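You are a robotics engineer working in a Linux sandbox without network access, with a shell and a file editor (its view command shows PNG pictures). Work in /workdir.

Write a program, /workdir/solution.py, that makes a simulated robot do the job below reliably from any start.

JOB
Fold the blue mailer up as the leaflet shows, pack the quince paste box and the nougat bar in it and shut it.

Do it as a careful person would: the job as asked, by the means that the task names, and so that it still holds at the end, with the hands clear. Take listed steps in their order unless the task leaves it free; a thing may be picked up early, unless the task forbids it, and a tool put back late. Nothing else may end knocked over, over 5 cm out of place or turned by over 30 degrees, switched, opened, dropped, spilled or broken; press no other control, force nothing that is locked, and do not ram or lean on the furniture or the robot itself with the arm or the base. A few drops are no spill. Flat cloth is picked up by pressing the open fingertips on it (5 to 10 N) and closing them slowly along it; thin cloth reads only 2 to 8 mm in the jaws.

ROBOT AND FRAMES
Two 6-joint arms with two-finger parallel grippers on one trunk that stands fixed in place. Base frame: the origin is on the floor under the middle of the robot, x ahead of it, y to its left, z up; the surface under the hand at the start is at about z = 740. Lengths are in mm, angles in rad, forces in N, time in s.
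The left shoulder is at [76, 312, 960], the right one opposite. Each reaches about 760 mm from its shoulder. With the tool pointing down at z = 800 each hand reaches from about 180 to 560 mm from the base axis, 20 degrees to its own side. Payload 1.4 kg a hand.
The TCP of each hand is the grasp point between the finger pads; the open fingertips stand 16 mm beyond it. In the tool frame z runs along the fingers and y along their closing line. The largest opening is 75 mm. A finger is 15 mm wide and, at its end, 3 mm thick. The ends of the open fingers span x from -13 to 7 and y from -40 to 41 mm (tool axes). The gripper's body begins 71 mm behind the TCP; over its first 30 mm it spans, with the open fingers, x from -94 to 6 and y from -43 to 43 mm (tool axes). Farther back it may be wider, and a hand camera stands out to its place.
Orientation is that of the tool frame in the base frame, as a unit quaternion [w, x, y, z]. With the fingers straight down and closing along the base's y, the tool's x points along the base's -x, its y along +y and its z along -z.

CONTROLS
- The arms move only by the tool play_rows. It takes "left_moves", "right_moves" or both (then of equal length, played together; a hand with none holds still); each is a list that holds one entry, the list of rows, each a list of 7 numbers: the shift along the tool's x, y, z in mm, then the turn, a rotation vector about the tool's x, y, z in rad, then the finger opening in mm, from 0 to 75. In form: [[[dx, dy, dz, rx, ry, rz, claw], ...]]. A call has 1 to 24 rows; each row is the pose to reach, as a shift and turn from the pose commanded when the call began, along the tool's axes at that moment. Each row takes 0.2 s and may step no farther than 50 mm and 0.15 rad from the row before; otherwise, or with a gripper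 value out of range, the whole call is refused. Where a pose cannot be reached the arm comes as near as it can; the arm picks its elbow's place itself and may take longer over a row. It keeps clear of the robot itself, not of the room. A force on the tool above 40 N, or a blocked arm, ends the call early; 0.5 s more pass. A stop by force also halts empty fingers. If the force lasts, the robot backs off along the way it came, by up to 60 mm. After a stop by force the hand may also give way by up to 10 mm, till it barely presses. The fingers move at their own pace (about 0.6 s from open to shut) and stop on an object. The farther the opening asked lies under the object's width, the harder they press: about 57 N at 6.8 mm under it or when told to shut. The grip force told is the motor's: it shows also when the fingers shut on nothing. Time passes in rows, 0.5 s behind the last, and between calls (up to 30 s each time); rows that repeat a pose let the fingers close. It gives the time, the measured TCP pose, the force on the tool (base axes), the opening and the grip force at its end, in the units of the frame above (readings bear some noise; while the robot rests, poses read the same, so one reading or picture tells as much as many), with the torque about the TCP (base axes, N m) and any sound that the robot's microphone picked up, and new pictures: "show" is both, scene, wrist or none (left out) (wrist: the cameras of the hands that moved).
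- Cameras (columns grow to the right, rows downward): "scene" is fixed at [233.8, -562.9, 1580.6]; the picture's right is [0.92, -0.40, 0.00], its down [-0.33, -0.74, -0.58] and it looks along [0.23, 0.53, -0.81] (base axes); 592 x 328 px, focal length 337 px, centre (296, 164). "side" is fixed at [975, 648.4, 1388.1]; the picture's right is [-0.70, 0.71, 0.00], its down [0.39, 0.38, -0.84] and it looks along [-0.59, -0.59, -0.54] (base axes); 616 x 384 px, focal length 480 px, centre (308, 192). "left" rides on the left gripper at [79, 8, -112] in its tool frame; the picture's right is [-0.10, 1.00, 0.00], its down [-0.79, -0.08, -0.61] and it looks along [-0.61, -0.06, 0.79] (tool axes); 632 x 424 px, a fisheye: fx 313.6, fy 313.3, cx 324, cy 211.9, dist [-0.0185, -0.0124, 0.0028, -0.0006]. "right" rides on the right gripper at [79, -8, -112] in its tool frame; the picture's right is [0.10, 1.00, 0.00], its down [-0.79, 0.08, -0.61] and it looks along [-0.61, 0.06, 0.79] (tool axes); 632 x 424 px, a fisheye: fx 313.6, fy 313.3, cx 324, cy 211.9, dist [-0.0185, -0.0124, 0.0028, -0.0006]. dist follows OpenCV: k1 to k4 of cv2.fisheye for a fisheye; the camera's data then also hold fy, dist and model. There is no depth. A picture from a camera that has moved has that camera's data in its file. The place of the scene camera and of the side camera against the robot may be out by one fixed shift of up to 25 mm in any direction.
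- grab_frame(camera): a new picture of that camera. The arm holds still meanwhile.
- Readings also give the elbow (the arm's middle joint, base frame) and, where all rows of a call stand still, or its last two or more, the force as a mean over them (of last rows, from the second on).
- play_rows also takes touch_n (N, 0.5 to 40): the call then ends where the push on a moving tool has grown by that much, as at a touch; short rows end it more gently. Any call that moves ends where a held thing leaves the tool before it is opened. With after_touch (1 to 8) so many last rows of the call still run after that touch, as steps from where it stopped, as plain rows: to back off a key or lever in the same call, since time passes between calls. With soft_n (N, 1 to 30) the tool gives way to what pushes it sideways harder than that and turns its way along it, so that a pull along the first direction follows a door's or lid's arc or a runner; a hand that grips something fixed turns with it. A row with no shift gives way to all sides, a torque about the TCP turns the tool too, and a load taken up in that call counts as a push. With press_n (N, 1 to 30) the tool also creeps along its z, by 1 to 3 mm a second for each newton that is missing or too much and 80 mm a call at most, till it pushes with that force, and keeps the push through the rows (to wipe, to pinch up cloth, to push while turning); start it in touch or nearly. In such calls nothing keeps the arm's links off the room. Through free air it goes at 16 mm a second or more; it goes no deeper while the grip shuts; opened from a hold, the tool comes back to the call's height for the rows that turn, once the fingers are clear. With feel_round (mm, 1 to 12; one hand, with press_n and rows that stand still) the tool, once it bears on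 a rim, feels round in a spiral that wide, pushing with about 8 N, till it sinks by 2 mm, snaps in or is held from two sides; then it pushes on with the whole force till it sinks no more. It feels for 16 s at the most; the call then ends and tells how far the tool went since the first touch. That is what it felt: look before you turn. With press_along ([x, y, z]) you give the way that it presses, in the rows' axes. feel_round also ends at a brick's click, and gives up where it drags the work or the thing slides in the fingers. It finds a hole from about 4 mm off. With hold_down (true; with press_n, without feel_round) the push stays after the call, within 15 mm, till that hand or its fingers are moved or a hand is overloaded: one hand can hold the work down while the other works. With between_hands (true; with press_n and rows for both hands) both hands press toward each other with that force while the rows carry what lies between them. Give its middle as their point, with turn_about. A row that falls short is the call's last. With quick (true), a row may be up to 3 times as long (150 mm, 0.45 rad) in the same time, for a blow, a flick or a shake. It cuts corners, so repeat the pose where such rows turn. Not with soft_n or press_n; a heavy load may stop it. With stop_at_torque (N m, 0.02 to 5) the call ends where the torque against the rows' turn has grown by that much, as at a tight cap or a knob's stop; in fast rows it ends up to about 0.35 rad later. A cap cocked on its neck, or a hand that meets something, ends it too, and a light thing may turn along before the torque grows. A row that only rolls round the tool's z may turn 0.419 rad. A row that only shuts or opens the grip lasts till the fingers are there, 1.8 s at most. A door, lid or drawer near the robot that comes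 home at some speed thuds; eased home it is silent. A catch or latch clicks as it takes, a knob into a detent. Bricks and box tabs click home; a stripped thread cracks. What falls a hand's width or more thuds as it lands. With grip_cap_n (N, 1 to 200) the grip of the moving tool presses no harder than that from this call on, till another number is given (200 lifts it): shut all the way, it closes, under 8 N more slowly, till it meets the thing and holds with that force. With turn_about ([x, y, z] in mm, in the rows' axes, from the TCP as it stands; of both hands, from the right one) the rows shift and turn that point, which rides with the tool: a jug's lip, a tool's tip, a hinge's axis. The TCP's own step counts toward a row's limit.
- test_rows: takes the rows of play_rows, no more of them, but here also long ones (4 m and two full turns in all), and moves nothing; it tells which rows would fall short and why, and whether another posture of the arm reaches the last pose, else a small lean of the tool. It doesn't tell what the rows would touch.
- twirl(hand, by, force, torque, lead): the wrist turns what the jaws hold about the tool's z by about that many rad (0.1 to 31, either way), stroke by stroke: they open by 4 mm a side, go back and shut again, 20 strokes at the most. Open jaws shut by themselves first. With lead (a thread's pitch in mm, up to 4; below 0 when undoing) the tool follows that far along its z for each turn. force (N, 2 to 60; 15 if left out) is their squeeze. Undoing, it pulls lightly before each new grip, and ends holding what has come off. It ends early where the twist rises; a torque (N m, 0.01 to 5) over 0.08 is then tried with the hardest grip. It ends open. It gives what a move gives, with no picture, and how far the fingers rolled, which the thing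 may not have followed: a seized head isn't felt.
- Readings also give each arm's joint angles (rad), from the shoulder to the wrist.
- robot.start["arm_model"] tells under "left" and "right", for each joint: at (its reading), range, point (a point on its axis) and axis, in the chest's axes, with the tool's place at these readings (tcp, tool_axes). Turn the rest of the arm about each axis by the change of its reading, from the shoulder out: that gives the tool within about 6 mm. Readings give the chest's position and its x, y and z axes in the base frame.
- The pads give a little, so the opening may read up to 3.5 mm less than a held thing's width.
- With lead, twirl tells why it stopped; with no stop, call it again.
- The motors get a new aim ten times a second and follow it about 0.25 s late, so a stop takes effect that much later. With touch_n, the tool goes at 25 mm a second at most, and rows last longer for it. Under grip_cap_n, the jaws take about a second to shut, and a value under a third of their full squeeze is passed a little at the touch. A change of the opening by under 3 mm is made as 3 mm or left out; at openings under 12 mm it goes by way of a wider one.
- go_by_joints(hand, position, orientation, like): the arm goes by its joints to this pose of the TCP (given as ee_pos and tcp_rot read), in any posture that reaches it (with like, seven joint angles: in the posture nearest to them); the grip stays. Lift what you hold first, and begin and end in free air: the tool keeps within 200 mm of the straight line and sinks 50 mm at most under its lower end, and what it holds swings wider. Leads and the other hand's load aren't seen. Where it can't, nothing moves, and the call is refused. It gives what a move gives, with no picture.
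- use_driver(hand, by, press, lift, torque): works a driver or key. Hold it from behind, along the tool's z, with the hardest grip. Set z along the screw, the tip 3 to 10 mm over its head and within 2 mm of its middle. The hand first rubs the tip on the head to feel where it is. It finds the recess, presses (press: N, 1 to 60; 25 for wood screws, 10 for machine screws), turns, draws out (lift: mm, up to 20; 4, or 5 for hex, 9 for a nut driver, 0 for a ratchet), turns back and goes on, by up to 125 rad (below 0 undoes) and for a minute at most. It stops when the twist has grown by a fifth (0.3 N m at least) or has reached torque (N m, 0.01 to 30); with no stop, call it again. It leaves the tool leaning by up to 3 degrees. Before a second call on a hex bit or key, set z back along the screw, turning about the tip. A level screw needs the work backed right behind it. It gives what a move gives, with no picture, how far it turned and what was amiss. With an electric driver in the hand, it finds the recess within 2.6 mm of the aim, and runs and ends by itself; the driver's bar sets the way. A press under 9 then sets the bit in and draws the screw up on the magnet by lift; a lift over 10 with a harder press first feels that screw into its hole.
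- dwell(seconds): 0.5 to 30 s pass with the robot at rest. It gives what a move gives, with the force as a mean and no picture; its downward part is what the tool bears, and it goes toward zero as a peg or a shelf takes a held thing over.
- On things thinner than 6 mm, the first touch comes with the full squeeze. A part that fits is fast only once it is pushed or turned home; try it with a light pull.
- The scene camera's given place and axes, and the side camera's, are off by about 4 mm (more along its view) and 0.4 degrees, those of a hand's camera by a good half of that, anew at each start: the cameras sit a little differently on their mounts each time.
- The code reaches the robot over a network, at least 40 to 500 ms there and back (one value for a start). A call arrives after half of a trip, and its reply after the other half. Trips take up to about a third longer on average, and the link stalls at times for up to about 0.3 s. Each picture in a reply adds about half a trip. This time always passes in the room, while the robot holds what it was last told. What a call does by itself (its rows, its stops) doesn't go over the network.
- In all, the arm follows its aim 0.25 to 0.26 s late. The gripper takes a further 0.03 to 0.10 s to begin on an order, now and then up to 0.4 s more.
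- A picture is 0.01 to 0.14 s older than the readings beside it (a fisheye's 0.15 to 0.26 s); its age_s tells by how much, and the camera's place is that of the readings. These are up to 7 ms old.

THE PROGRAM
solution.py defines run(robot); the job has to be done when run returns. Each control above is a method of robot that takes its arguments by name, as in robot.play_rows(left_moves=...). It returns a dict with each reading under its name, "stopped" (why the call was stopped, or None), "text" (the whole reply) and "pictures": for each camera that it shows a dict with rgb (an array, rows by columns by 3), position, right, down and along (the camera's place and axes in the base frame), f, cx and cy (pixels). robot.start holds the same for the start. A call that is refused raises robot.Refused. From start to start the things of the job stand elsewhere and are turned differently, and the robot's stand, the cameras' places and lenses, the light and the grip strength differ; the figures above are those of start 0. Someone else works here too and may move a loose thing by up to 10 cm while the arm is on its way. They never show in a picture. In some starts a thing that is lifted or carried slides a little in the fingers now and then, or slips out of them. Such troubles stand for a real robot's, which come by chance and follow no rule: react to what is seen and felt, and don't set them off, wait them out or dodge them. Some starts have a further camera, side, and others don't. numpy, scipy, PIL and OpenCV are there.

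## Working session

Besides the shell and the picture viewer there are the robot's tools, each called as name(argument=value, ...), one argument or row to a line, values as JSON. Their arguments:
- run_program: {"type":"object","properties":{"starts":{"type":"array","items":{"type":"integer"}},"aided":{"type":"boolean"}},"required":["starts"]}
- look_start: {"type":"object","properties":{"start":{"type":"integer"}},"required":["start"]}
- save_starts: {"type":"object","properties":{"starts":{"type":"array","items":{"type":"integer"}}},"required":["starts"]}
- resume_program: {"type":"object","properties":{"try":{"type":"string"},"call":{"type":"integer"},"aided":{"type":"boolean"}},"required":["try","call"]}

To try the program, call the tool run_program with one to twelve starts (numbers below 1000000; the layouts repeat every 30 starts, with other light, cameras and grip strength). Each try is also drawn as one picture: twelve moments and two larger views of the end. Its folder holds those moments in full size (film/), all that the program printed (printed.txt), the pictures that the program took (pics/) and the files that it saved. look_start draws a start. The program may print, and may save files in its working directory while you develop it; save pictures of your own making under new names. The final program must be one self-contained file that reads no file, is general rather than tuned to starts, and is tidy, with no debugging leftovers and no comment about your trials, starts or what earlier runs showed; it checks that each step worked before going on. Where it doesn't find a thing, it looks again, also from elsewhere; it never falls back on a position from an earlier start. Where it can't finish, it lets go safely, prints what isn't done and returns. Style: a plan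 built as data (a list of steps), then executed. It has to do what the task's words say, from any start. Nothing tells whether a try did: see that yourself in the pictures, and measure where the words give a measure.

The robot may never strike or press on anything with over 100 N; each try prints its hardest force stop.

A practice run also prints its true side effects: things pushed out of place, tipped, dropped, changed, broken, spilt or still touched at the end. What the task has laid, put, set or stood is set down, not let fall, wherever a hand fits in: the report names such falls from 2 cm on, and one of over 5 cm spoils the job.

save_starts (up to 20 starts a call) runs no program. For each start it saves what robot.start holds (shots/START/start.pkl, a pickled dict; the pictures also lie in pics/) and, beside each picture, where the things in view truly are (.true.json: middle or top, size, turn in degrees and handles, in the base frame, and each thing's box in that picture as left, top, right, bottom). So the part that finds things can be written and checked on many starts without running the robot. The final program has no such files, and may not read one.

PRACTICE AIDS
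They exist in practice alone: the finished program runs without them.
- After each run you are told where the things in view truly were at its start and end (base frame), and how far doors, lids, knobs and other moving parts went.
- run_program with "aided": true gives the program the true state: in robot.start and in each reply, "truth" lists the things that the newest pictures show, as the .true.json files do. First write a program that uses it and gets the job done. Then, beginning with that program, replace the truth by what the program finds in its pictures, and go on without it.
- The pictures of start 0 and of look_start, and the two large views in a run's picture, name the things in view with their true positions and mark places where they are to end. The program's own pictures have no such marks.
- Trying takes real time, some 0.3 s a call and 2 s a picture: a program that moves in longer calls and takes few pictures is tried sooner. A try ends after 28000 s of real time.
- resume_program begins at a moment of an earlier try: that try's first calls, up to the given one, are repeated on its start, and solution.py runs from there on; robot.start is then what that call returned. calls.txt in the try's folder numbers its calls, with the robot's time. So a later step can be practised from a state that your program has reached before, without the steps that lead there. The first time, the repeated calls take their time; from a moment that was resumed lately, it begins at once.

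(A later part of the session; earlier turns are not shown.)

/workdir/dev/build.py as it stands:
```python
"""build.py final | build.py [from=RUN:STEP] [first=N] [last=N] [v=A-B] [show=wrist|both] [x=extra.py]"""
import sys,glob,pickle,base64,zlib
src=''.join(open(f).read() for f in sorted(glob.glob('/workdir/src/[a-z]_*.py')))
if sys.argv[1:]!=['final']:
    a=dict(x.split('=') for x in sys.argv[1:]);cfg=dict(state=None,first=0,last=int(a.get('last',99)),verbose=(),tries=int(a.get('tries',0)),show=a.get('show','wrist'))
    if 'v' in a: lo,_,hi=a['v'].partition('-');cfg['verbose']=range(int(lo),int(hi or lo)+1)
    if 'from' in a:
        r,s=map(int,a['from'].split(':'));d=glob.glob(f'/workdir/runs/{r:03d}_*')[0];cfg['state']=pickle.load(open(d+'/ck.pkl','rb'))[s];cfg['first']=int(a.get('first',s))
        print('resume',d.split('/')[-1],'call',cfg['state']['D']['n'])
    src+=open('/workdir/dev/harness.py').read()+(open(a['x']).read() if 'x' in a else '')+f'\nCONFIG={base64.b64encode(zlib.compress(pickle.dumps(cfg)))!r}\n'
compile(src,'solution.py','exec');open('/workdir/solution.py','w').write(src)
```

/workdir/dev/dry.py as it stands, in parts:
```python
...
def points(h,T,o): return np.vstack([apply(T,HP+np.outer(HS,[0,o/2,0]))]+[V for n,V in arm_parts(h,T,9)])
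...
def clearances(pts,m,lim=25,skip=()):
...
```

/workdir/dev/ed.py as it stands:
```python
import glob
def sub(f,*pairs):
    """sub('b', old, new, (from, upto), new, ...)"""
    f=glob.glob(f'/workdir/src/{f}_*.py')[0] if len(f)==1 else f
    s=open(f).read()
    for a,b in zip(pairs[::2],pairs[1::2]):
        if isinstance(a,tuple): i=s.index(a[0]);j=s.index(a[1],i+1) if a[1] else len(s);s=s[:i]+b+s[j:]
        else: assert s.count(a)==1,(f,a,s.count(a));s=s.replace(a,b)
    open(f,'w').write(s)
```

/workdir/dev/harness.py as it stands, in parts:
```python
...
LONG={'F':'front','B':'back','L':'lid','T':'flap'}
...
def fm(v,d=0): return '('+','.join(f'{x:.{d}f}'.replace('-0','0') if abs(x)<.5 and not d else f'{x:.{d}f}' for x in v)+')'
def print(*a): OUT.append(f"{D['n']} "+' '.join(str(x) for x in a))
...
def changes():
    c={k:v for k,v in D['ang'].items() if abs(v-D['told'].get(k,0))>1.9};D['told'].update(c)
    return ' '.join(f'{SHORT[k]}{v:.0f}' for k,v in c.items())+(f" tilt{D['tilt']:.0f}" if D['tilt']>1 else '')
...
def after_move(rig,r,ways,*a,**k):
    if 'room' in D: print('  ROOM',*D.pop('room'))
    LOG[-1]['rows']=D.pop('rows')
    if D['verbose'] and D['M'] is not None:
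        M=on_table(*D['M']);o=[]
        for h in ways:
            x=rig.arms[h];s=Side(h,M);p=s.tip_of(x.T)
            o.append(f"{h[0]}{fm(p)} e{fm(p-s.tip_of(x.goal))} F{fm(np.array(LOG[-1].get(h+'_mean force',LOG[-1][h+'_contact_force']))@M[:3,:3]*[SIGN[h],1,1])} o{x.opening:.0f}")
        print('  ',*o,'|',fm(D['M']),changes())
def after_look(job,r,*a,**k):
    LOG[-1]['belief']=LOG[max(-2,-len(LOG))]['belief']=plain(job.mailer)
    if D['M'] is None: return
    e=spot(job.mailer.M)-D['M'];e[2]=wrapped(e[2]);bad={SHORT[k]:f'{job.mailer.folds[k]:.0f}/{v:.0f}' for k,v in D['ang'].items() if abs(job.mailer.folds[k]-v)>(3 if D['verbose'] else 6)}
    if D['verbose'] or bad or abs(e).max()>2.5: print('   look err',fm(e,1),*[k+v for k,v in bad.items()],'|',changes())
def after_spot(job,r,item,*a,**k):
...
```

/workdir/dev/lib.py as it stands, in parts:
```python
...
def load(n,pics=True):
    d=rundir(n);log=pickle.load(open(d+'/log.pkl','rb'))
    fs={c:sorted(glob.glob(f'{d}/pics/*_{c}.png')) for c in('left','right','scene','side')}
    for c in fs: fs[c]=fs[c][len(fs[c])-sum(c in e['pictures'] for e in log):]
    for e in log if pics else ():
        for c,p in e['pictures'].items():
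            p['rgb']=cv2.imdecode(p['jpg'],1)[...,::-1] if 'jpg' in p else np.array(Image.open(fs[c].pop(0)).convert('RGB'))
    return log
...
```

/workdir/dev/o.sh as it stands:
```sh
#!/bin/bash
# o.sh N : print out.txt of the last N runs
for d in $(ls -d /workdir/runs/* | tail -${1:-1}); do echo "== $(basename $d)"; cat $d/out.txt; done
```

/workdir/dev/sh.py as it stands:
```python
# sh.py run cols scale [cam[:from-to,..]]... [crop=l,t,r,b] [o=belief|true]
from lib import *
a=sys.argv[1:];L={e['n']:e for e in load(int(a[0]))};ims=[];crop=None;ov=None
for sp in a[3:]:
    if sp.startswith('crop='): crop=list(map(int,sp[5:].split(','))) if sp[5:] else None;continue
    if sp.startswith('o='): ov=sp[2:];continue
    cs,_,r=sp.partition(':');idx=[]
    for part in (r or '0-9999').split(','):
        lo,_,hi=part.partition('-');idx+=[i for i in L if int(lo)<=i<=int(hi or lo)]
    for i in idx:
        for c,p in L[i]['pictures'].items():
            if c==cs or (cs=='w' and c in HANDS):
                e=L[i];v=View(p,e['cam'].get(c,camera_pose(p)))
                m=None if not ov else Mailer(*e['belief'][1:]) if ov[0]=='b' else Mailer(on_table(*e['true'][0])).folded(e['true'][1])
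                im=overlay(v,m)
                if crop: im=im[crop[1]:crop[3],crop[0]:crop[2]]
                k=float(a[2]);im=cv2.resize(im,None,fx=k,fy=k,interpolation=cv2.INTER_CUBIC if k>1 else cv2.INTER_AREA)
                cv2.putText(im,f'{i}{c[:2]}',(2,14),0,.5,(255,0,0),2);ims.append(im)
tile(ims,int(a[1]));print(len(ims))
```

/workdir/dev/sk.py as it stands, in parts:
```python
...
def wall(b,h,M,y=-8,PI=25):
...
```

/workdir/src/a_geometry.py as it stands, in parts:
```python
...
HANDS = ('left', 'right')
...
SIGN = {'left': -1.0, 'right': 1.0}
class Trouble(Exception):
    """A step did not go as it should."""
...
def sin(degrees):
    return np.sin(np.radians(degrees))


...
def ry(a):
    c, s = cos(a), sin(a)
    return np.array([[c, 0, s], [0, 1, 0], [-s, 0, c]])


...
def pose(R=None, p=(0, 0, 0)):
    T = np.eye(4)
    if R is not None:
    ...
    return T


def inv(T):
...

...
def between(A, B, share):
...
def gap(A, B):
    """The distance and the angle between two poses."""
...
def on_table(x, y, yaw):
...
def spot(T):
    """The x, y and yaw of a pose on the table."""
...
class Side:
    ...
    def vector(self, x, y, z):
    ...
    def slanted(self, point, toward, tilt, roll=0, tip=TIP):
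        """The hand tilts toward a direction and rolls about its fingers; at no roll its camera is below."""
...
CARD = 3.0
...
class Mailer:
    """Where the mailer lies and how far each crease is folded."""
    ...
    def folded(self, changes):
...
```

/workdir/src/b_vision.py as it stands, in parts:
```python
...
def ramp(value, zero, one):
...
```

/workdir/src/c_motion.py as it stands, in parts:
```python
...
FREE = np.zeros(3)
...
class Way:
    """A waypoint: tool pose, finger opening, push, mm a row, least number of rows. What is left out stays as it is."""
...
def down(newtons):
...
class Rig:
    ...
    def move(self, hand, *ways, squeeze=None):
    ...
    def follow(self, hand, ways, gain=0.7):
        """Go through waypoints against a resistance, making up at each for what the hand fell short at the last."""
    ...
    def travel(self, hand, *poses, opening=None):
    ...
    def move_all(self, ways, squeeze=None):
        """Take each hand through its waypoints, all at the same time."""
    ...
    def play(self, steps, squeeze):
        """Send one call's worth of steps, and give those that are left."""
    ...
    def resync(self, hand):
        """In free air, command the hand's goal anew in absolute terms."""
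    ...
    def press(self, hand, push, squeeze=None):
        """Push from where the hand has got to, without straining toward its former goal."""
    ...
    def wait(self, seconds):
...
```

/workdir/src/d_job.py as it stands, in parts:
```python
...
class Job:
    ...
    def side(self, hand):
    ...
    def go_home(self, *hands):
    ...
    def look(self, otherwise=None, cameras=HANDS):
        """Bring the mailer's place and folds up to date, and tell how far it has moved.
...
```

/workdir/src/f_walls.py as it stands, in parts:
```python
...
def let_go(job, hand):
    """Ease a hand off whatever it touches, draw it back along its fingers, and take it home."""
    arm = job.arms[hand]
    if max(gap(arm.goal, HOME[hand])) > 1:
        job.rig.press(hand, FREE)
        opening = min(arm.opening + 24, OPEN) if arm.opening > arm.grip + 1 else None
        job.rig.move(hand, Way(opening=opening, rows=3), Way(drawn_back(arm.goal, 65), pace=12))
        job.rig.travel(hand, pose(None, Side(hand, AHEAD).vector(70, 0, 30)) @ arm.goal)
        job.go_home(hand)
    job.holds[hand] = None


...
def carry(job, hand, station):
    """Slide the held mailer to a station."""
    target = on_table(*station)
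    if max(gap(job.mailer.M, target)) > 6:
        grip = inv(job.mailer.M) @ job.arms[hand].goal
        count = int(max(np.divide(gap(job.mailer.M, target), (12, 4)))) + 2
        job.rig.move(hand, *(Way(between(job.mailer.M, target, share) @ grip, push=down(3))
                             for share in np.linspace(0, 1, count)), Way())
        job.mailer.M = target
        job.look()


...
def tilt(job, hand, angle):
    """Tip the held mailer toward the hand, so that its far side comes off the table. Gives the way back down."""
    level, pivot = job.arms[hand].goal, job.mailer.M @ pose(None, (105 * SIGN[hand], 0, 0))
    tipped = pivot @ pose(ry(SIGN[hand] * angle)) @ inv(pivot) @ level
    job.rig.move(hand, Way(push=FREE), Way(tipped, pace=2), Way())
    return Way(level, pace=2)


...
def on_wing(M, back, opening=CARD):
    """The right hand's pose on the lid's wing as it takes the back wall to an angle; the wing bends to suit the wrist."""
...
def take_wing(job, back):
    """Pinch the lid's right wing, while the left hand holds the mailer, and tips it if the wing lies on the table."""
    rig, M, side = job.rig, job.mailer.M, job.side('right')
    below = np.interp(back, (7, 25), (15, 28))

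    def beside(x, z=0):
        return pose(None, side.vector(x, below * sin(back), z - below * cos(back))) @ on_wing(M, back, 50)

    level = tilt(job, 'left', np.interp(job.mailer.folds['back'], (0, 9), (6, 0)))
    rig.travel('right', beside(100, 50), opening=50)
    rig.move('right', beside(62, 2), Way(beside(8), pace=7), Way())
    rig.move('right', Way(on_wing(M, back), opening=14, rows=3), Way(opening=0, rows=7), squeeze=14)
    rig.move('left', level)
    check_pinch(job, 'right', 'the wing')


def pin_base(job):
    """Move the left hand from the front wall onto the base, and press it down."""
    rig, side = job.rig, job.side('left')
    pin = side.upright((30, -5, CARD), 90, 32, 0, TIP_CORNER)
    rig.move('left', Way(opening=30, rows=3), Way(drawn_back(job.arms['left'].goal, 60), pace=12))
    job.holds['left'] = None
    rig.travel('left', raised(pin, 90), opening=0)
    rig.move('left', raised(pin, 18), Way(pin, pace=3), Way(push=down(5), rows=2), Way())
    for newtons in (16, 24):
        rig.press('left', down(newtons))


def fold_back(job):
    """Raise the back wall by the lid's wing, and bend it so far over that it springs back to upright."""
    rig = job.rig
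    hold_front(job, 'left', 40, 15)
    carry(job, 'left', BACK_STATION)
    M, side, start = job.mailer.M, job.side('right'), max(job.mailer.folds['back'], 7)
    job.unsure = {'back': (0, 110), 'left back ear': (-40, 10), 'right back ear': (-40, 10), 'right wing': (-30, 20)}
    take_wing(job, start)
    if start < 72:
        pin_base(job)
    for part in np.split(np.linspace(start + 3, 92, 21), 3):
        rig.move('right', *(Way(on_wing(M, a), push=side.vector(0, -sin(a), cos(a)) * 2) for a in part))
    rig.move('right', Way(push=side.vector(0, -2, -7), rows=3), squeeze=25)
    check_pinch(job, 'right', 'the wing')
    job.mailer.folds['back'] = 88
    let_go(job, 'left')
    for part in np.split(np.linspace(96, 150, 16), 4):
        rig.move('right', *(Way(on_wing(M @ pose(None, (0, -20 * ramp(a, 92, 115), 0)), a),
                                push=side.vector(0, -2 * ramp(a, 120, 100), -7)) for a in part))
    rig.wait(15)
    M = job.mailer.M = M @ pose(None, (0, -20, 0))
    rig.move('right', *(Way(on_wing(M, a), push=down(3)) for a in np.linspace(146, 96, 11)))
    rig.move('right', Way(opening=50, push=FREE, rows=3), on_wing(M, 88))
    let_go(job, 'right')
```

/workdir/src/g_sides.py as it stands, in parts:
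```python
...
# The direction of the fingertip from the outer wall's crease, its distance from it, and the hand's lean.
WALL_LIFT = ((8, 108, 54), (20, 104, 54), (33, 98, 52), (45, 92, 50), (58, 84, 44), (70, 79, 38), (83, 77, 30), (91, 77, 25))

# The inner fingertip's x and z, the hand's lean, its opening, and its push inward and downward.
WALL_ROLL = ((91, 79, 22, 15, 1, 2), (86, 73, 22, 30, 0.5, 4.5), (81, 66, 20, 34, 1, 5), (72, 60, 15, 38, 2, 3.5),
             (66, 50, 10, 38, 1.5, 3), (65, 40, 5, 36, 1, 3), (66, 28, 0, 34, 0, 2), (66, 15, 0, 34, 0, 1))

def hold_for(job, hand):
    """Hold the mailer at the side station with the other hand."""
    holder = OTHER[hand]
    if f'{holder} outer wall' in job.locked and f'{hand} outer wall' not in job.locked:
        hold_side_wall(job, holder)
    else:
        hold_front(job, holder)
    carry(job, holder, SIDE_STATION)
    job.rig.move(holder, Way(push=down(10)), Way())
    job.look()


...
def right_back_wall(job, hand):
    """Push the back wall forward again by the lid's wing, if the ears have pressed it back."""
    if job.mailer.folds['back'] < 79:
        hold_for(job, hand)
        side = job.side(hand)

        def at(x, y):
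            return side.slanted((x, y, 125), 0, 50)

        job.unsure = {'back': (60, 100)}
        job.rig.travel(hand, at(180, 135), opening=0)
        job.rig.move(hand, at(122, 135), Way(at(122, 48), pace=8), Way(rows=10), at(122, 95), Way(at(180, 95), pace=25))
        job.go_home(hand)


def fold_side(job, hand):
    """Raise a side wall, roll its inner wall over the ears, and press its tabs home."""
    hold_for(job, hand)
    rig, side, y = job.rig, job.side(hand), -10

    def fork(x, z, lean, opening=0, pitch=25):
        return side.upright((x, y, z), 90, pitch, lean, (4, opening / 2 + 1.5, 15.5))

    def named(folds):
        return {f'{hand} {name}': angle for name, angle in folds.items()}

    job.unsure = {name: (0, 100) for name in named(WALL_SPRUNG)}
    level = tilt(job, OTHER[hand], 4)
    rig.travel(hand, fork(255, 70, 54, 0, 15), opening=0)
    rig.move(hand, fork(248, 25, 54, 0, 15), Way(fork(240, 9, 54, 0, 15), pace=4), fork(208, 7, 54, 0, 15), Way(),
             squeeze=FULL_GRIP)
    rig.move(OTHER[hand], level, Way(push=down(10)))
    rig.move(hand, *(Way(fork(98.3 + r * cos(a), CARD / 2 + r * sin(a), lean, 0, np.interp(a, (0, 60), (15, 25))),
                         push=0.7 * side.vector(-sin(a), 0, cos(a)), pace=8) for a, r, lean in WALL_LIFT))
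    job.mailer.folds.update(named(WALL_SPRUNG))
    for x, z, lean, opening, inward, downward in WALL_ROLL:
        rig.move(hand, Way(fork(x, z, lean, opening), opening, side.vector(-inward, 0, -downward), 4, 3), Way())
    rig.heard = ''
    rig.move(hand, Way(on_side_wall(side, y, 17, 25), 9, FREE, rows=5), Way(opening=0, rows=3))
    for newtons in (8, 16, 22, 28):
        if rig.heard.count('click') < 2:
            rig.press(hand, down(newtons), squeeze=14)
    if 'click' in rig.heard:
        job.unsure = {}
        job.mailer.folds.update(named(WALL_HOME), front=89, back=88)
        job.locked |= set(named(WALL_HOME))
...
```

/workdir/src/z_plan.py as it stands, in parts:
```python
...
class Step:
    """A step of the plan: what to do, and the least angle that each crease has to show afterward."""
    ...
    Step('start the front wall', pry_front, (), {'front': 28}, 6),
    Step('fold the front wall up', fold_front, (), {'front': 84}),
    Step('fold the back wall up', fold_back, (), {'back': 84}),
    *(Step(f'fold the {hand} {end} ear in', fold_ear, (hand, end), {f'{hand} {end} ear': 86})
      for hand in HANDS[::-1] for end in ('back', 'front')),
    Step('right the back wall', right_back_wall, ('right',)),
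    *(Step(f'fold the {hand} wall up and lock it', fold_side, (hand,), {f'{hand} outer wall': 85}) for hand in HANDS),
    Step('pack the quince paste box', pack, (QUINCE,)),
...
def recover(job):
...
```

```bash
cd /workdir/dev
python3 - <<'EOF'
from ed import sub
sub('c',("        short = [reply[key]","    def resync"),'''        for hand, (command, _) in steps[:24][-1].items():
            self.arms[hand].command = command
        short = [reply[key] for key in reply if 'out of reach' in key]
        if not (short or reply['stopped']):
            return steps[24:]
        wanted = {hand: (arm.command, arm.grip) for hand, arm in self.arms.items()}
        for hand in HANDS if reply['stopped'] else steps[0]:
            self.arms[hand].command, self.arms[hand].adrift = self.arms[hand].reading, True
        if short or 'held thing' not in reply['stopped']:
            raise Trouble(f'the move ended early: {short or reply["stopped"]}')
        row = re.search(r'stopped in row (\\d+)', reply['text'])
        rest = [{**wanted, **step} for step in steps[min(int(row.group(1)) if row else 24, len(steps)) - 1:]]
        return [{hand: (between(self.arms[hand].command, T, share), opening) for hand, (T, opening) in rest[0].items()}
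                for share in (0.25, 0.5, 0.75)] + rest

''',"""            steps = self.play(steps, squeeze)
""","""            steps, squeeze = self.play(steps, squeeze), None
""","self.command, self.push = None, FREE","self.command, self.push, self.adrift = None, FREE, False",
"        arm.command = command\n","        arm.command, arm.adrift = command, False\n")
sub('d',"""        for hand in away:
            self.rig.resync(hand)""","""        for hand in hands:
            if hand in away or self.arms[hand].adrift:
                self.rig.resync(hand)""")
sub('f',"32 if flat","26 if flat","(372, 70, -122)","(372, 55, -122)",
"        job.go_home(hand)\n    job.holds","    job.go_home(hand)\n    job.holds",
"(30, -5, CARD), 90, 32","(30, -5, CARD), 90, 35","start + 3, 92, 21","start + 3, 88, 21",
("    for part in np.split(np.linspace(96, 150","    rig.move('right', *(Way(on_wing(M, a), push=down(3))"),'''    job.mailer.M = end = M @ pose(None, (-75, -8, 0))
    for part in np.split(np.linspace(91, 150, 24), 4):
        rig.move('right', *(Way(on_wing(between(M, end, ramp(a, 95, 130)), a),
                                push=side.vector(-3 * (95 < a < 130), -2 * ramp(a, 120, 100), -7)) for a in part))
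    rig.wait(15)
''',"*(Way(on_wing(M, a), push=down(3))","*(Way(on_wing(end, a), push=down(3))","on_wing(M, 88))","on_wing(end, 88))")
sub('z',("def recover","def carry_out"),'''def recover(job):
    """After trouble, free both hands and look at the mailer again."""
    for _ in range(3):
        try:
            for hand in sorted(HANDS, key=lambda hand: job.holds[hand] is not None):
                let_go(job, hand)
            if job.sightings:
                job.look()
            return
        except Trouble as trouble:
            print(f'letting go: {trouble}')


''')
EOF
python3 build.py from=56:8 last=14 v=8-14 tries=1
```

```text
resume 056_start12 call 365
```

resume_program(
  try="056_start12",
  call=365,
  aided=true,
)

```text
start 12: the program ran to its end; ended at 1262 s after 238 calls; force stops 1, the hardest at 40 N; side effects: pk box front is still touched; picture: runs/057_start12/film.png
truly, at the start (base frame, mm): blue mailer middle [533.0, -36.0, 741.0], turned 67.0 degrees; quince paste box middle [668.0, 288.0, 749.0], turned 173.0 degrees; blue mailer inside top [529.0, -35.0, 743.0], turned 67.0 degrees; nougat bar middle [401.0, -265.0, 748.0], turned -29.0 degrees; blue mailer left back ear middle [403.0, -113.0, 741.0], turned to 0.0 degrees (shut 90.0, open 0.0); blue mailer left inner wall middle [454.0, -219.0, 741.0], turned to 0.0 degrees (shut 90.0, open 0.0); blue mailer left lid wing middle [324.0, -67.0, 741.0], turned to 0.0 degrees (shut 90.0, open 0.0); blue mailer left wall top middle [468.0, -188.0, 741.0], turned to 0.0 degrees (shut 90.0, open 0.0); blue mailer left outer wall middle [482.0, -156.0, 741.0], turned to -0.0 degrees (shut 90.0, open 0.0); blue mailer back wall middle [450.0, -1.0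, 741.0], turned to -0.0 degrees (shut 90.0, open 0.0); blue mailer lid middle [368.0, 34.0, 741.0], turned to -0.0 degrees (shut 90.0, open 0.0); blue mailer left front ear middle [567.0, -183.0, 741.0], turned to -0.0 degrees (shut 90.0, open 0.0); blue mailer tuck flap middle [290.0, 68.0, 741.0], turned to -0.0 degrees (shut 90.0, open 0.0); blue mailer front wall middle [616.0, -72.0, 741.0], turned to 0.0 degrees (shut 90.0, open 0.0); blue mailer right lid wing middle [411.0, 136.0, 741.0], turned to 0.0 degrees (shut 90.0, open 0.0); blue mailer right back ear middle [499.0, 110.0, 741.0], turned to 0.0 degrees (shut 90.0, open 0.0)
truly, at the end (base frame, mm): blue mailer middle [405.0, -8.0, 741.0], turned -92.0 degrees; quince paste box middle [385.0, 440.0, 749.0], turned -179.0 degrees; blue mailer inside top [409.0, -8.0, 743.0], turned -92.0 degrees; nougat bar middle [375.0, -440.0, 748.0], turned -29.0 degrees; blue mailer right front ear middle [368.0, -101.0, 772.0], turned to 90.1 degrees (shut 90.0, open 0.0); blue mailer front wall middle [346.0, -5.0, 773.0], turned to 90.0 degrees (shut 90.0, open 0.0); blue mailer right outer wall middle [400.0, -138.0, 742.0], turned to 0.7 degrees (shut 90.0, open 0.0); blue mailer right back ear middle [438.0, -105.0, 775.0], turned to 88.9 degrees (shut 90.0, open 0.0); blue mailer right wall top middle [398.0, -173.0, 742.0], turned to 0.7 degrees (shut 90.0, open 0.0); blue mailer back wall middle [468.0, -11.0, 773.0], turned to 83.1 degrees (shut 90.0, open 0.0); blue mailer right inner wall middle [397.0, -207.0, 744.0], turned to 0.8 degrees (shut 90.0, open 0.0); blue mailer right lid wing middle [473.0, -121.0, 862.0], turned to 0.1 degrees (shut 90.0, open 0.0); blue mailer lid middle [477.0,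 -11.0, 861.0], turned to 1.0 degrees (shut 90.0, open 0.0); blue mailer left front ear middle [376.0, 88.0, 772.0], turned to 91.6 degrees (shut 90.0, open 0.0); blue mailer left back ear middle [446.0, 84.0, 775.0], turned to 93.9 degrees (shut 90.0, open 0.0); blue mailer left outer wall middle [410.0, 110.0, 766.0], turned to 51.8 degrees (shut 90.0, open 0.0)
truly, parts that move: blue mailer left back ear turns from 90 (shut) to 0 (open) degrees: 0 at the start, -1.2 to 158.8 on the way, 93.9 at the end; blue mailer left inner wall turns from 90 (shut) to 0 (open) degrees: 0 at the start, 0 to 2.5 on the way, 1.2 at the end; blue mailer left lid wing turns from 90 (shut) to 0 (open) degrees: 0 at the start, 0 to 1.3 on the way, 1.1 at the end; blue mailer left wall top turns from 90 (shut) to 0 (open) degrees: 0 at the start, 0 to 90.5 on the way, 52.9 at the end; blue mailer left outer wall turns from 90 (shut) to 0 (open) degrees: -0 at the start, -0 to 91.2 on the way, 51.8 at the end; blue mailer back wall turns from 90 (shut) to 0 (open) degrees: -0 at the start, -0 to 141.3 on the way, 83.1 at the end; blue mailer lid turns from 90 (shut) to 0 (open) degrees: -0 at the start, -3 to 7.1 on the way, 1 at the end; blue mailer left front ear turns from 90 (shut) to 0 (open) degrees: -0 at the start, -27.8 to 155.3 on the way, 91.6 at the end
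```

```bash
cd /workdir/dev && ./o.sh 1 | grep -vE "\) *$|\| $"
```

```text
== 057_start12
378    l(43,-60,37) e(4,-6,-6) F(-1,-1,0) o2 | (369,61,-123) lO3 tilt5
379    r(198,183,77) e(4,-3,-7) F(1,1,1) o50 | (369,61,-123)  tilt5
380    r(111,183,30) e(1,-1,-3) F(2,-1,1) o50 | (371,64,-122)  tilt5
381    r(115,188,31) e(-2,1,3) F(0,0,2) o5 | (371,66,-122) rW25 lbe4 L2 tilt5
382    l(40,-60,32) e(0,-6,-5) F(1,1,0) o2 | (370,59,-121) rW31 lbe1 lO1 L5 B2
385    l(23,-8,7) e(-2,-7,0) F(0,-7,20) o0 | (370,58,-121) F86
388    r(116,156,80) e(2,1,-4) F(0,2,-4) o3 | (370,58,-121) rW22 B29
389    r(119,107,114) e(7,1,-7) F(3,2,-2) o3 | (371,58,-121) rW17 B58
390    r(120,50,125) e(11,4,-10) F(7,3,1) o3 | (371,58,-120) rW10 B88
393    l(28,-42,56) e(1,-2,-3) F(-1,2,0) o0 | (365,62,-118) F82
397    r(121,22,119) e(1,-8,-10) F(3,-1,6) o2 | (348,100,-110) B102
398    r(122,1,109) e(2,-3,-9) F(1,0,5) o2 | (355,139,-104) rW4 B114
399    r(122,-18,96) e(-1,-5,-4) F(2,-1,6) o2 | (368,171,-107) rW-11 L-3 B134
400    r(121,-31,86) e(-10,1,12) F(3,-1,9) o3 | (376,183,-109) rW-22 rbe-5 L6 B139
402    r(137,30,120) e(8,-2,-13) F(1,-1,1) o2 | (397,148,-113) rW7 rbe-1 L2 B101 rT4 rO2 tilt7
403    r(127,62,127) e(4,3,-8) F(1,-1,1) o50 | (389,144,-115) rW-0 B83 rT1
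406    r(251,79,182) e(2,0,2) F(-1,0,-1) o50 | (389,144,-115) lbe-1
411 [8] fold_back   
419    l(59,-61,37) e(-1,0,1) F(0,0,0) o2 | (391,145,-113) B80 F90 rO0
420    l(58,-62,37) e(4,1,1) F(4,-2,7) o2 | (409,6,-90) L-1 B72
430    r(141,64,11) e(2,-3,-6) F(1,3,-2) o0 | (409,6,-89) rbe10
431    r(138,44,16) e(1,-6,-1) F(1,2,-1) o0 | (409,6,-90) rbe34
432    r(125,31,17) e(-2,-5,0) F(1,1,-1) o0 | (409,6,-90) rbe53 B75
433    r(110,28,19) e(-2,-4,2) F(2,2,-2) o0 | (409,6,-90) rbe72
434    r(99,28,18) e(-3,-4,-1) F(1,1,-2) o0 | (409,6,-90) rbe90
435    r(86,33,19) e(2,4,2) F(2,0,1) o0 | (409,6,-90) rbe111
436    r(67,38,22) e(-3,7,7) F(0,-2,2) o0 | (409,6,-89) rbe137
437    r(61,42,18) e(0,5,4) F(1,-2,2) o0 | (409,6,-89) rbe152 B72
440    r(117,42,20) e(5,10,3) F(0,-1,0) o0 | (409,6,-89) rbe89 B66
448 [9] fold_ear   
449    l(58,-62,38) e(4,5,1) F(2,1,7) o2 | (408,3,-90) F88
459    r(139,-64,26) e(-1,2,-1) F(-1,-2,2) o0 | (408,3,-90) rfe3
460    r(136,-48,27) e(-2,-3,0) F(1,-3,1) o0 | (408,3,-89) rfe25
461    r(130,-27,26) e(4,3,-1) F(1,-2,0) o0 | (409,3,-89) rfe53
462    r(103,-30,26) e(0,-2,-1) F(2,-2,1) o0 | (409,3,-89) rfe84
463    r(88,-29,25) e(2,-1,-2) F(1,-1,0) o0 | (409,3,-89) rfe113
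464    r(74,-31,27) e(1,0,0) F(1,-1,0) o0 | (409,3,-89) rfe135
465    r(65,-39,27) e(0,-2,0) F(1,-1,1) o0 | (409,3,-89) rfe152
468    r(103,-27,28) e(0,1,1) F(0,2,-1) o0 | (409,3,-89) rfe92
476 [10] fold_ear   
496    l(141,64,11) e(1,-3,-6) F(0,4,-1) o0 | (408,2,-90) lbe10 B72
497    l(138,48,16) e(0,-6,-1) F(1,2,-2) o0 | (405,2,-89) lbe29
498    l(127,36,17) e(-1,-4,0) F(2,1,-2) o0 | (405,2,-89) lbe46 B75
499    l(111,33,18) e(-1,-3,1) F(2,1,-2) o0 | (405,2,-89) lbe69
500    l(101,37,21) e(-1,1,2) F(2,2,-1) o0 | (405,2,-89) lbe85
501    l(85,33,17) e(1,1,0) F(2,1,1) o0 | (405,2,-89) lbe114
502    l(67,38,19) e(-3,3,4) F(2,-2,1) o0 | (405,2,-89) lbe140 B73
503    l(60,45,18) e(-1,4,4) F(1,-2,1) o0 | (405,2,-89) lbe159
506    l(116,46,19) e(4,10,2) F(0,-1,1) o0 | (405,2,-89) lbe94 B66
514 [11] fold_ear   
521    l(140,-65,26) e(0,1,-1) F(-1,-2,2) o0 | (405,2,-89) lfe3
522    l(138,-48,25) e(0,-3,-2) F(0,-3,0) o0 | (406,2,-89) lfe25
523    l(129,-24,27) e(3,6,0) F(0,-2,1) o0 | (406,2,-90) lfe56
524    l(104,-25,26) e(0,1,-1) F(1,0,0) o0 | (406,2,-90) lfe83
525    l(87,-28,26) e(1,-1,-1) F(2,0,1) o0 | (406,2,-90) lfe113
526    l(74,-33,28) e(1,-2,1) F(1,0,1) o0 | (406,2,-90) lfe137
527    l(66,-41,27) e(1,-4,0) F(2,-1,0) o0 | (406,2,-90) lfe155
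530    l(102,-26,30) e(-2,0,3) F(0,2,-1) o0 | (406,2,-90) lfe93
538 [12] fold_ear   
558    r(188,96,124) e(5,0,-1) F(-1,-2,1) o0 | (405,2,-90) L1 B83
560 [13] right_back_wall   
578    r(63,-58,38) e(7,1,-2) F(0,1,0) o2 | (406,-5,-91) rO3 tilt3
579    l(265,-15,65) e(2,-1,-4) F(-1,-1,0) o0 | (406,-5,-91)  tilt3
580    l(216,-16,4) e(0,-3,-2) F(1,0,-2) o0 | (406,-5,-91)  tilt3
581    r(59,-60,36) e(4,1,-1) F(4,0,14) o2 | (407,-4,-91) lI2 lT3 lO6 rO1
582    l(104,-11,79) e(-1,0,0) F(2,-1,0) o0 | (407,-4,-91) lO87 F90
583    l(108,-13,72) e(2,-2,-5) F(2,-1,1) o15 | (407,-4,-91) lO90
584    l(114,-14,68) e(7,-2,0) F(4,-2,10) o30 | (407,-4,-91) lT5
585    l(113,-14,67) e(9,-3,6) F(9,-6,16) o34 | (407,-4,-91) lT8 lfe110
586    l(114,-15,68) e(16,-3,12) F(12,-7,20) o37 | (407,-4,-91) lT14 lbe97 lfe116
587    l(108,-15,66) e(16,-3,19) F(11,-8,22) o37 | (407,-4,-91) lT76
588    l(108,-15,67) e(18,-3,28) F(11,-10,26) o37 | (407,-4,-91) lT80
589    l(107,-16,65) e(17,-4,35) F(8,-9,29) o33 | (407,-4,-91) lT84
590    l(108,-14,64) e(18,-3,48) F(8,-11,37) o33 | (407,-4,-91) lT87
591    l(93,-11,67) e(-8,6,48) F(3,-9,26) o0 | (410,-5,-92) lT89 lfe106
592    l(92,-10,70) e(-2,1,4) F(1,-1,10) o0 | (410,-5,-92) lfe100
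593    l(90,-10,72) e(-1,1,2) F(1,1,16) o0 | (410,-5,-92) lfe97
596    l(91,-12,69) e(1,0,0) F(1,-1,6) o0 | (410,-5,-92) lT83 lbe94 lfe95
597    l(89,-42,128) e(-2,1,2) F(0,0,-1) o0 | (410,-5,-92) lT53 lO52 lfe92
603 [14] fold_side FAILED  
603 t=1260 real=917
```

```bash
cd /workdir/dev && cat > tr.py <<'EOF'
# tr.py run from to panel... : true angles and model clearances per call
from dry import *
a=sys.argv[1:];last=None
for e in load(int(a[0]),False):
    if int(a[1])<=e['n']<=int(a[2]) and 't' in e and 'left_opening' in e:
        m=Mailer(on_table(*e['true'][0])).folded(e['true'][1])
        s=' '.join([f"{k}{e['true'][1][LONG[k]]:.1f}" for k in a[3:]]+[f'{h[0]}:{k}/{v[1]}{v[0]:.0f}' for h in HANDS for k,v in clearances(points(h,e['T'][h],e[h+'_opening']),m,7).items()])
        if s!=last: print(e['n'],round(e['t']),s)
        last=s
EOF
python3 tr.py 57 399 442 B L; python3 tr.py 57 581 588 lO lT lI lfe lbe B; python3 sh.py 57 4 .6 left:582-585,587,590 right:400,420
```

```text
399 851 B134.2 L-3.0 r:rW/tip-20
400 853 B139.3 L6.3 r:rW/tip-20
401 869 B141.3 L4.2 r:rW/tip-19
402 872 B101.4 L1.8 r:rW/tip-5
403 874 B82.6 L1.4 r:rW/fin5
404 876 B82.6 L1.4 r:rW/fin3
405 879 B82.6 L1.4
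406 881 B82.5 L1.4
407 885 B82.6 L1.4
419 906 B80.4 L0.9 l:F/tip-30
420 910 B71.9 L-0.7 l:F/tip-30
424 914 B71.9 L-0.7 l:F/tip-29
425 915 B71.9 L-0.7 l:F/tip-28
428 920 B71.9 L-0.5 l:F/tip-28
429 923 B71.9 L-0.5 l:F/tip-28 r:rbe/fin0
430 924 B72.0 L-0.6 l:F/tip-28 r:rbe/tip1 r:rO/tip5
431 926 B73.3 L-0.8 l:F/tip-28 r:rbe/tip-5
432 927 B75.2 L-0.9 l:F/tip-28 r:rbe/tip-7
433 929 B75.5 L-0.7 l:F/tip-28 r:rbe/tip-10
434 930 B75.0 L-0.7 l:F/tip-28 r:rbe/tip-9
435 932 B75.0 L-0.7 l:F/tip-28 r:rbe/tip-10
436 933 B74.9 L-0.7 l:F/tip-28 r:rbe/tip-18
437 934 B71.5 L-0.7 l:F/tip-28 r:rbe/tip-12
438 936 B71.5 L-0.7 l:F/tip-29 r:rbe/tip-11
440 944 B65.9 L-0.7 l:F/tip-29
581 1216 lO5.7 lT2.8 lI2.5 lfe91.5 lbe93.9 B81.8 l:lI/fin0 r:F/tip-31
582 1221 lO86.8 lT3.7 lI2.2 lfe91.5 lbe93.9 B81.8 l:lT/tip4 l:lI/fin-16 r:F/tip-30
583 1223 lO90.3 lT3.2 lI1.6 lfe91.5 lbe93.9 B81.8 l:lT/tip1 l:lI/tip-10 r:F/tip-30
584 1225 lO90.5 lT4.7 lI1.5 lfe93.5 lbe93.9 B81.8 l:lO/tip7 l:lT/tip-0 l:lI/tip-9 r:F/tip-30
585 1226 lO91.0 lT7.6 lI1.5 lfe109.5 lbe95.3 B81.8 l:lO/tip6 l:lT/tip-1 l:lI/fin-14 r:F/tip-31
586 1228 lO91.2 lT13.9 lI1.5 lfe116.3 lbe96.8 B81.8 l:lO/tip6 l:lT/tip-1 l:lI/fin-14 r:F/tip-30
587 1230 lO91.2 lT75.9 lI1.5 lfe116.8 lbe97.0 B81.8 l:lO/tip6 l:lT/tip1 l:lI/tip-4 r:F/tip-30
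588 1232 lO91.2 lT80.2 lI1.5 lfe116.8 lbe97.7 B82.4 l:lO/tip6 l:lT/tip1 l:lI/tip-4 r:F/tip-30
7
```

View /workdir/dev/m.png

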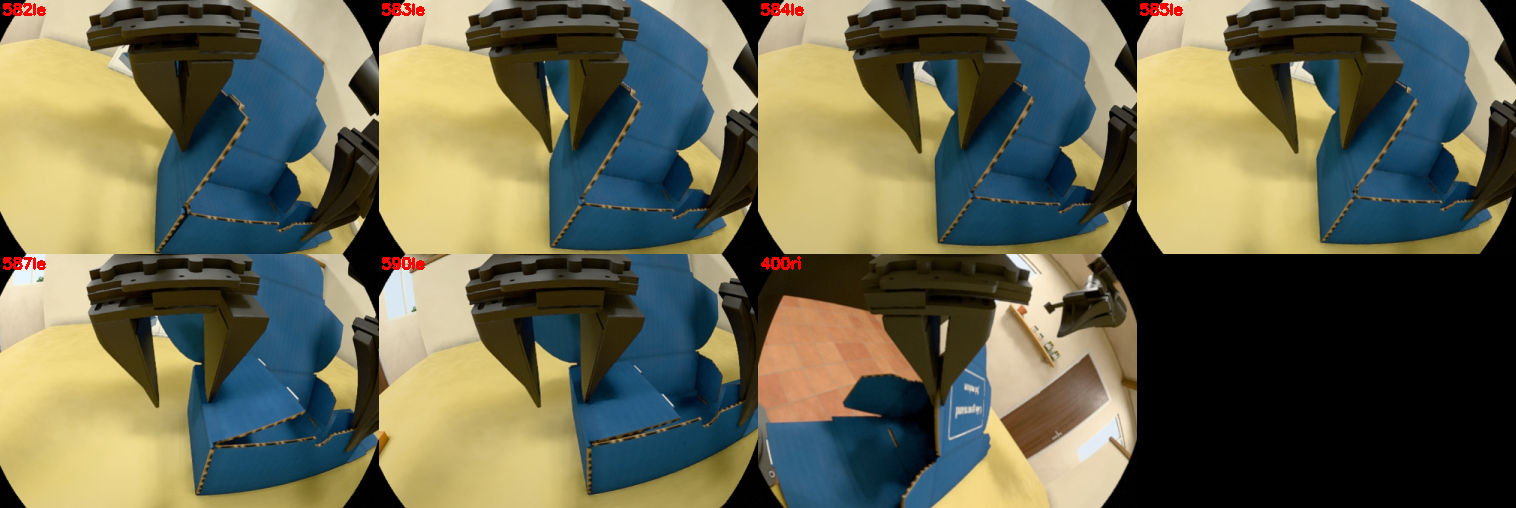

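```bash
cd /workdir/dev
python3 - <<'EOF'
from ed import sub
sub('f',("        count = int(max(np.divide","        job.mailer.M = target"),'''        count = int(max(np.divide(gap(job.mailer.M, target), (8, 3)))) + 4
        job.rig.move(hand, *(Way(between(job.mailer.M, target, sin(a) ** 2) @ grip, push=down(2))
                             for a in np.linspace(0, 90, count)), Way())
''',
("    level, pivot = job.arms","    return Way(level"),'''    arm, pivot = job.arms[hand], job.mailer.M @ pose(None, (105 * SIGN[hand], 0, 0))
    level, held = arm.goal, inv(arm.T) @ job.mailer.M
    job.rig.move(hand, Way(push=FREE), Way(pivot @ pose(ry(SIGN[hand] * angle)) @ inv(pivot) @ level, pace=1.5), Way())
    job.mailer.M = on_table(*spot(arm.T @ held))
''',
"""    rig, M, side = job.rig, job.mailer.M, job.side('right')
    below""","""    level = tilt(job, 'left', np.interp(job.mailer.folds['back'], (0, 9), (6, 0)))
    rig, M, side = job.rig, job.mailer.M, job.side('right')
    below""","""    level = tilt(job, 'left', np.interp(job.mailer.folds['back'], (0, 9), (6, 0)))
    rig.travel""","    rig.travel",
"(30, -5, CARD), 90, 35","(30, -3, CARD), 90, 33",
("    M, side, start = job.mailer.M","    job.unsure = {'back'"),"    start = max(job.mailer.folds['back'], 7)\n",
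"""    if start < 72:
        pin_base(job)
""","""    pin_base(job)
    M, side = job.mailer.M, job.side('right')
""",
("    job.mailer.folds['back'] = 88","    let_go(job, 'right')"),'''    shift = pose(None, (55, 20, 0))
    rig.press('left', down(8))
    rig.move_all({hand: [Way(shift @ arm.goal, push=down(7) + (3.5, 1, 0), rows=14), Way(push=down(7), rows=2)]
                  for hand, arm in job.arms.items()})
    job.mailer = Mailer(shift @ M, {**job.mailer.folds, 'back': 88})
    let_go(job, 'left')
    job.look(cameras=('left',))
    M, job.unsure = job.mailer.M, unsure
    job.mailer.M = end = M @ pose(None, (0, -15, 0))
    for part in np.split(np.linspace(92, 148, 16), 4):
        rig.move('right', *(Way(on_wing(between(M, end, ramp(a, 92, 115)), a),
                                push=side.vector(0, -2 * ramp(a, 120, 100), -7)) for a in part))
    rig.wait(15)
    rig.move('right', *(Way(on_wing(end, a), push=down(4)) for a in np.linspace(144, 94, 14)))
    rig.move('right', Way(opening=50, push=FREE, rows=3), on_wing(end, 84))
''',"    job.unsure = {'back': (0, 110), 'left back ear': (-40, 10), 'right back ear': (-40, 10), 'right wing': (-30, 20)}","    job.unsure = unsure = {'back': (0, 110), 'right wing': (-30, 20)}")
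sub('g',("WALL_LIFT =","\n# The inner"),"WALL_LIFT = ((8, 108, 54), (20, 104, 54), (33, 100, 52), (45, 97, 50), (58, 95, 44), (70, 93, 38), (82, 92, 32), (89, 92, 28))\n",
("WALL_ROLL =","\n\ndef hold_for"),"""WALL_BREAK = ((92, 93, 26, 0, 2, 0), (85, 89, 24, 20, 2.5, 1), (77, 79, 20, 34, 2, 2), (72, 63, 15, 38, 2, 3.5))
WALL_ROLL = ((67, 51, 10, 38, 1.5, 3), (65, 40, 5, 36, 1, 3), (66, 28, 0, 34, 0, 2), (66, 15, 0, 34, 0, 1))
""",
("    for x, z, lean, opening, inward, downward in WALL_ROLL","    rig.heard = ''"),'''    for path, gain in ((WALL_BREAK, 0.7), (WALL_ROLL, 0.3)):
        rig.follow(hand, [Way(fork(x, z, lean, opening), opening, side.vector(-inward, 0, -downward), 4, 3)
                          for x, z, lean, opening, inward, downward in path], gain)
        job.arms[hand].bias = np.zeros(6)
''',
"""tabs home.\"\"\"
    hold_for(job, hand)
""","""tabs home.\"\"\"
    hold_for(job, hand)
    if job.mailer.folds['back'] < 80:
        right_back_wall(job, hand)
""",
("    if job.mailer.folds['back'] < 79","def fold_side"),'''    def at(x, y):
        return job.side(hand).slanted((x, y, 125), 0, 50)

    job.rig.travel(hand, at(180, 140), opening=0)
    job.rig.move(hand, at(122, 140), Way(at(122, 48), pace=8), Way(rows=10), Way(at(122, 90), pace=4), Way(at(180, 95), pace=25))
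    job.mailer.folds['back'] = 83
    job.go_home(hand)


''')
sub('z',"    Step('right the back wall', right_back_wall, ('right',)),\n","","{'front': 84}","{'front': 80}","{'back': 84}","{'back': 80}")
sub('harness.py',"print('  ',*o,'|',fm(D['M']),changes())","m=fm(D['M']) if abs(D['M']-D.get('toldM',0)).max()>2 else '';c=changes()\n        if m: D['toldM']=D['M']\n        if c or m or any(rig.arms[h].push.any() for h in ways): print(*o,'|',m,c)","if D['verbose'] or bad or","if bad or")
EOF
python3 build.py from=57:14 first=13 v=13-22 tries=1
```

```text
resume 057_start12 call 560
```

resume_program(
  try="057_start12",
  call=560,
  aided=true,
)

```text
start 12: the program ran to its end; ended at 1583 s after 203 calls; force stops 0; side effects: none; picture: runs/058_start12/film.png
truly, at the start (base frame, mm): blue mailer middle [533.0, -36.0, 741.0], turned 67.0 degrees; quince paste box middle [668.0, 288.0, 749.0], turned 173.0 degrees; blue mailer inside top [529.0, -35.0, 743.0], turned 67.0 degrees; nougat bar middle [401.0, -265.0, 748.0], turned -29.0 degrees; blue mailer left back ear middle [403.0, -113.0, 741.0], turned to 0.0 degrees (shut 90.0, open 0.0); blue mailer left inner wall middle [454.0, -219.0, 741.0], turned to 0.0 degrees (shut 90.0, open 0.0); blue mailer left lid wing middle [324.0, -67.0, 741.0], turned to 0.0 degrees (shut 90.0, open 0.0); blue mailer left wall top middle [468.0, -188.0, 741.0], turned to 0.0 degrees (shut 90.0, open 0.0); blue mailer left outer wall middle [482.0, -156.0, 741.0], turned to -0.0 degrees (shut 90.0, open 0.0); blue mailer back wall middle [450.0, -1.0, 741.0], turned to -0.0 degrees (shut 90.0, open 0.0); blue mailer lid middle [368.0, 34.0, 741.0], turned to -0.0 degrees (shut 90.0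, open 0.0); blue mailer left front ear middle [567.0, -183.0, 741.0], turned to -0.0 degrees (shut 90.0, open 0.0); blue mailer tuck flap middle [290.0, 68.0, 741.0], turned to -0.0 degrees (shut 90.0, open 0.0); blue mailer front wall middle [616.0, -72.0, 741.0], turned to 0.0 degrees (shut 90.0, open 0.0); blue mailer right lid wing middle [411.0, 136.0, 741.0], turned to 0.0 degrees (shut 90.0, open 0.0); blue mailer right back ear middle [499.0, 110.0, 741.0], turned to 0.0 degrees (shut 90.0, open 0.0)
truly, at the end (base frame, mm): blue mailer middle [466.0, 51.0, 741.0], turned -142.0 degrees; quince paste box middle [477.0, 54.0, 752.0], turned 38.0 degrees; blue mailer inside top [469.0, 48.0, 743.0], turned -142.0 degrees; nougat bar middle [460.0, 46.0, 770.0], turned 38.0 degrees; blue mailer right lid wing middle [417.0, -64.0, 863.0], turned to 0.0 degrees (shut 90.0, open 0.0); blue mailer front wall middle [430.0, 97.0, 773.0], turned to 90.6 degrees (shut 90.0, open 0.0); blue mailer tuck flap middle [504.0, 4.0, 947.0], turned to 0.0 degrees (shut 90.0, open 0.0); blue mailer left wall top middle [541.0, 110.0, 805.0], turned to 80.2 degrees (shut 90.0, open 0.0); blue mailer left front ear middle [521.0, 136.0, 771.0], turned to 89.5 degrees (shut 90.0, open 0.0); blue mailer right wall top middle [392.0, -8.0, 805.0], turned to 82.5 degrees (shut 90.0, open 0.0); blue mailer lid middle [503.0, 4.0, 862.0], turned to -0.3 degrees (shut 90.0, open 0.0); blue mailer right back ear middle [412.0, -33.0, 772.0], turned to 89.5 degrees (shut 90.0, open 0.0); blue mailer left inner wall middle [538.0, 108.0, 775.0], turned to 99.1 degrees (shut 90.0, open 0.0); blue mailer left lid wing middle [590.0, 73.0, 863.0], turned to 1.1 degrees (shut 90.0, open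 0.0); blue mailer left outer wall middle [544.0, 112.0, 773.0], turned to 89.6 degrees (shut 90.0, open 0.0); blue mailer right outer wall middle [389.0, -10.0, 773.0], turned to 89.6 degrees (shut 90.0, open 0.0)
truly, parts that move: blue mailer left back ear turns from 90 (shut) to 0 (open) degrees: 0 at the start, -1.2 to 158.8 on the way, 89.5 at the end; blue mailer left inner wall turns from 90 (shut) to 0 (open) degrees: 0 at the start, 0 to 109.6 on the way, 99.1 at the end; blue mailer left lid wing turns from 90 (shut) to 0 (open) degrees: 0 at the start, 0 to 1.3 on the way, 1.1 at the end; blue mailer left wall top turns from 90 (shut) to 0 (open) degrees: 0 at the start, 0 to 90.7 on the way, 80.2 at the end; blue mailer left outer wall turns from 90 (shut) to 0 (open) degrees: -0 at the start, -0 to 90.5 on the way, 89.6 at the end; blue mailer back wall turns from 90 (shut) to 0 (open) degrees: -0 at the start, -0 to 141.3 on the way, 89.7 at the end; blue mailer lid turns from 90 (shut) to 0 (open) degrees: -0 at the start, -3 to 7.1 on the way, -0.3 at the end; blue mailer left front ear turns from 90 (shut) to 0 (open) degrees: -0 at the start, -13.4 to 155.3 on the way, 89.5 at the end
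```

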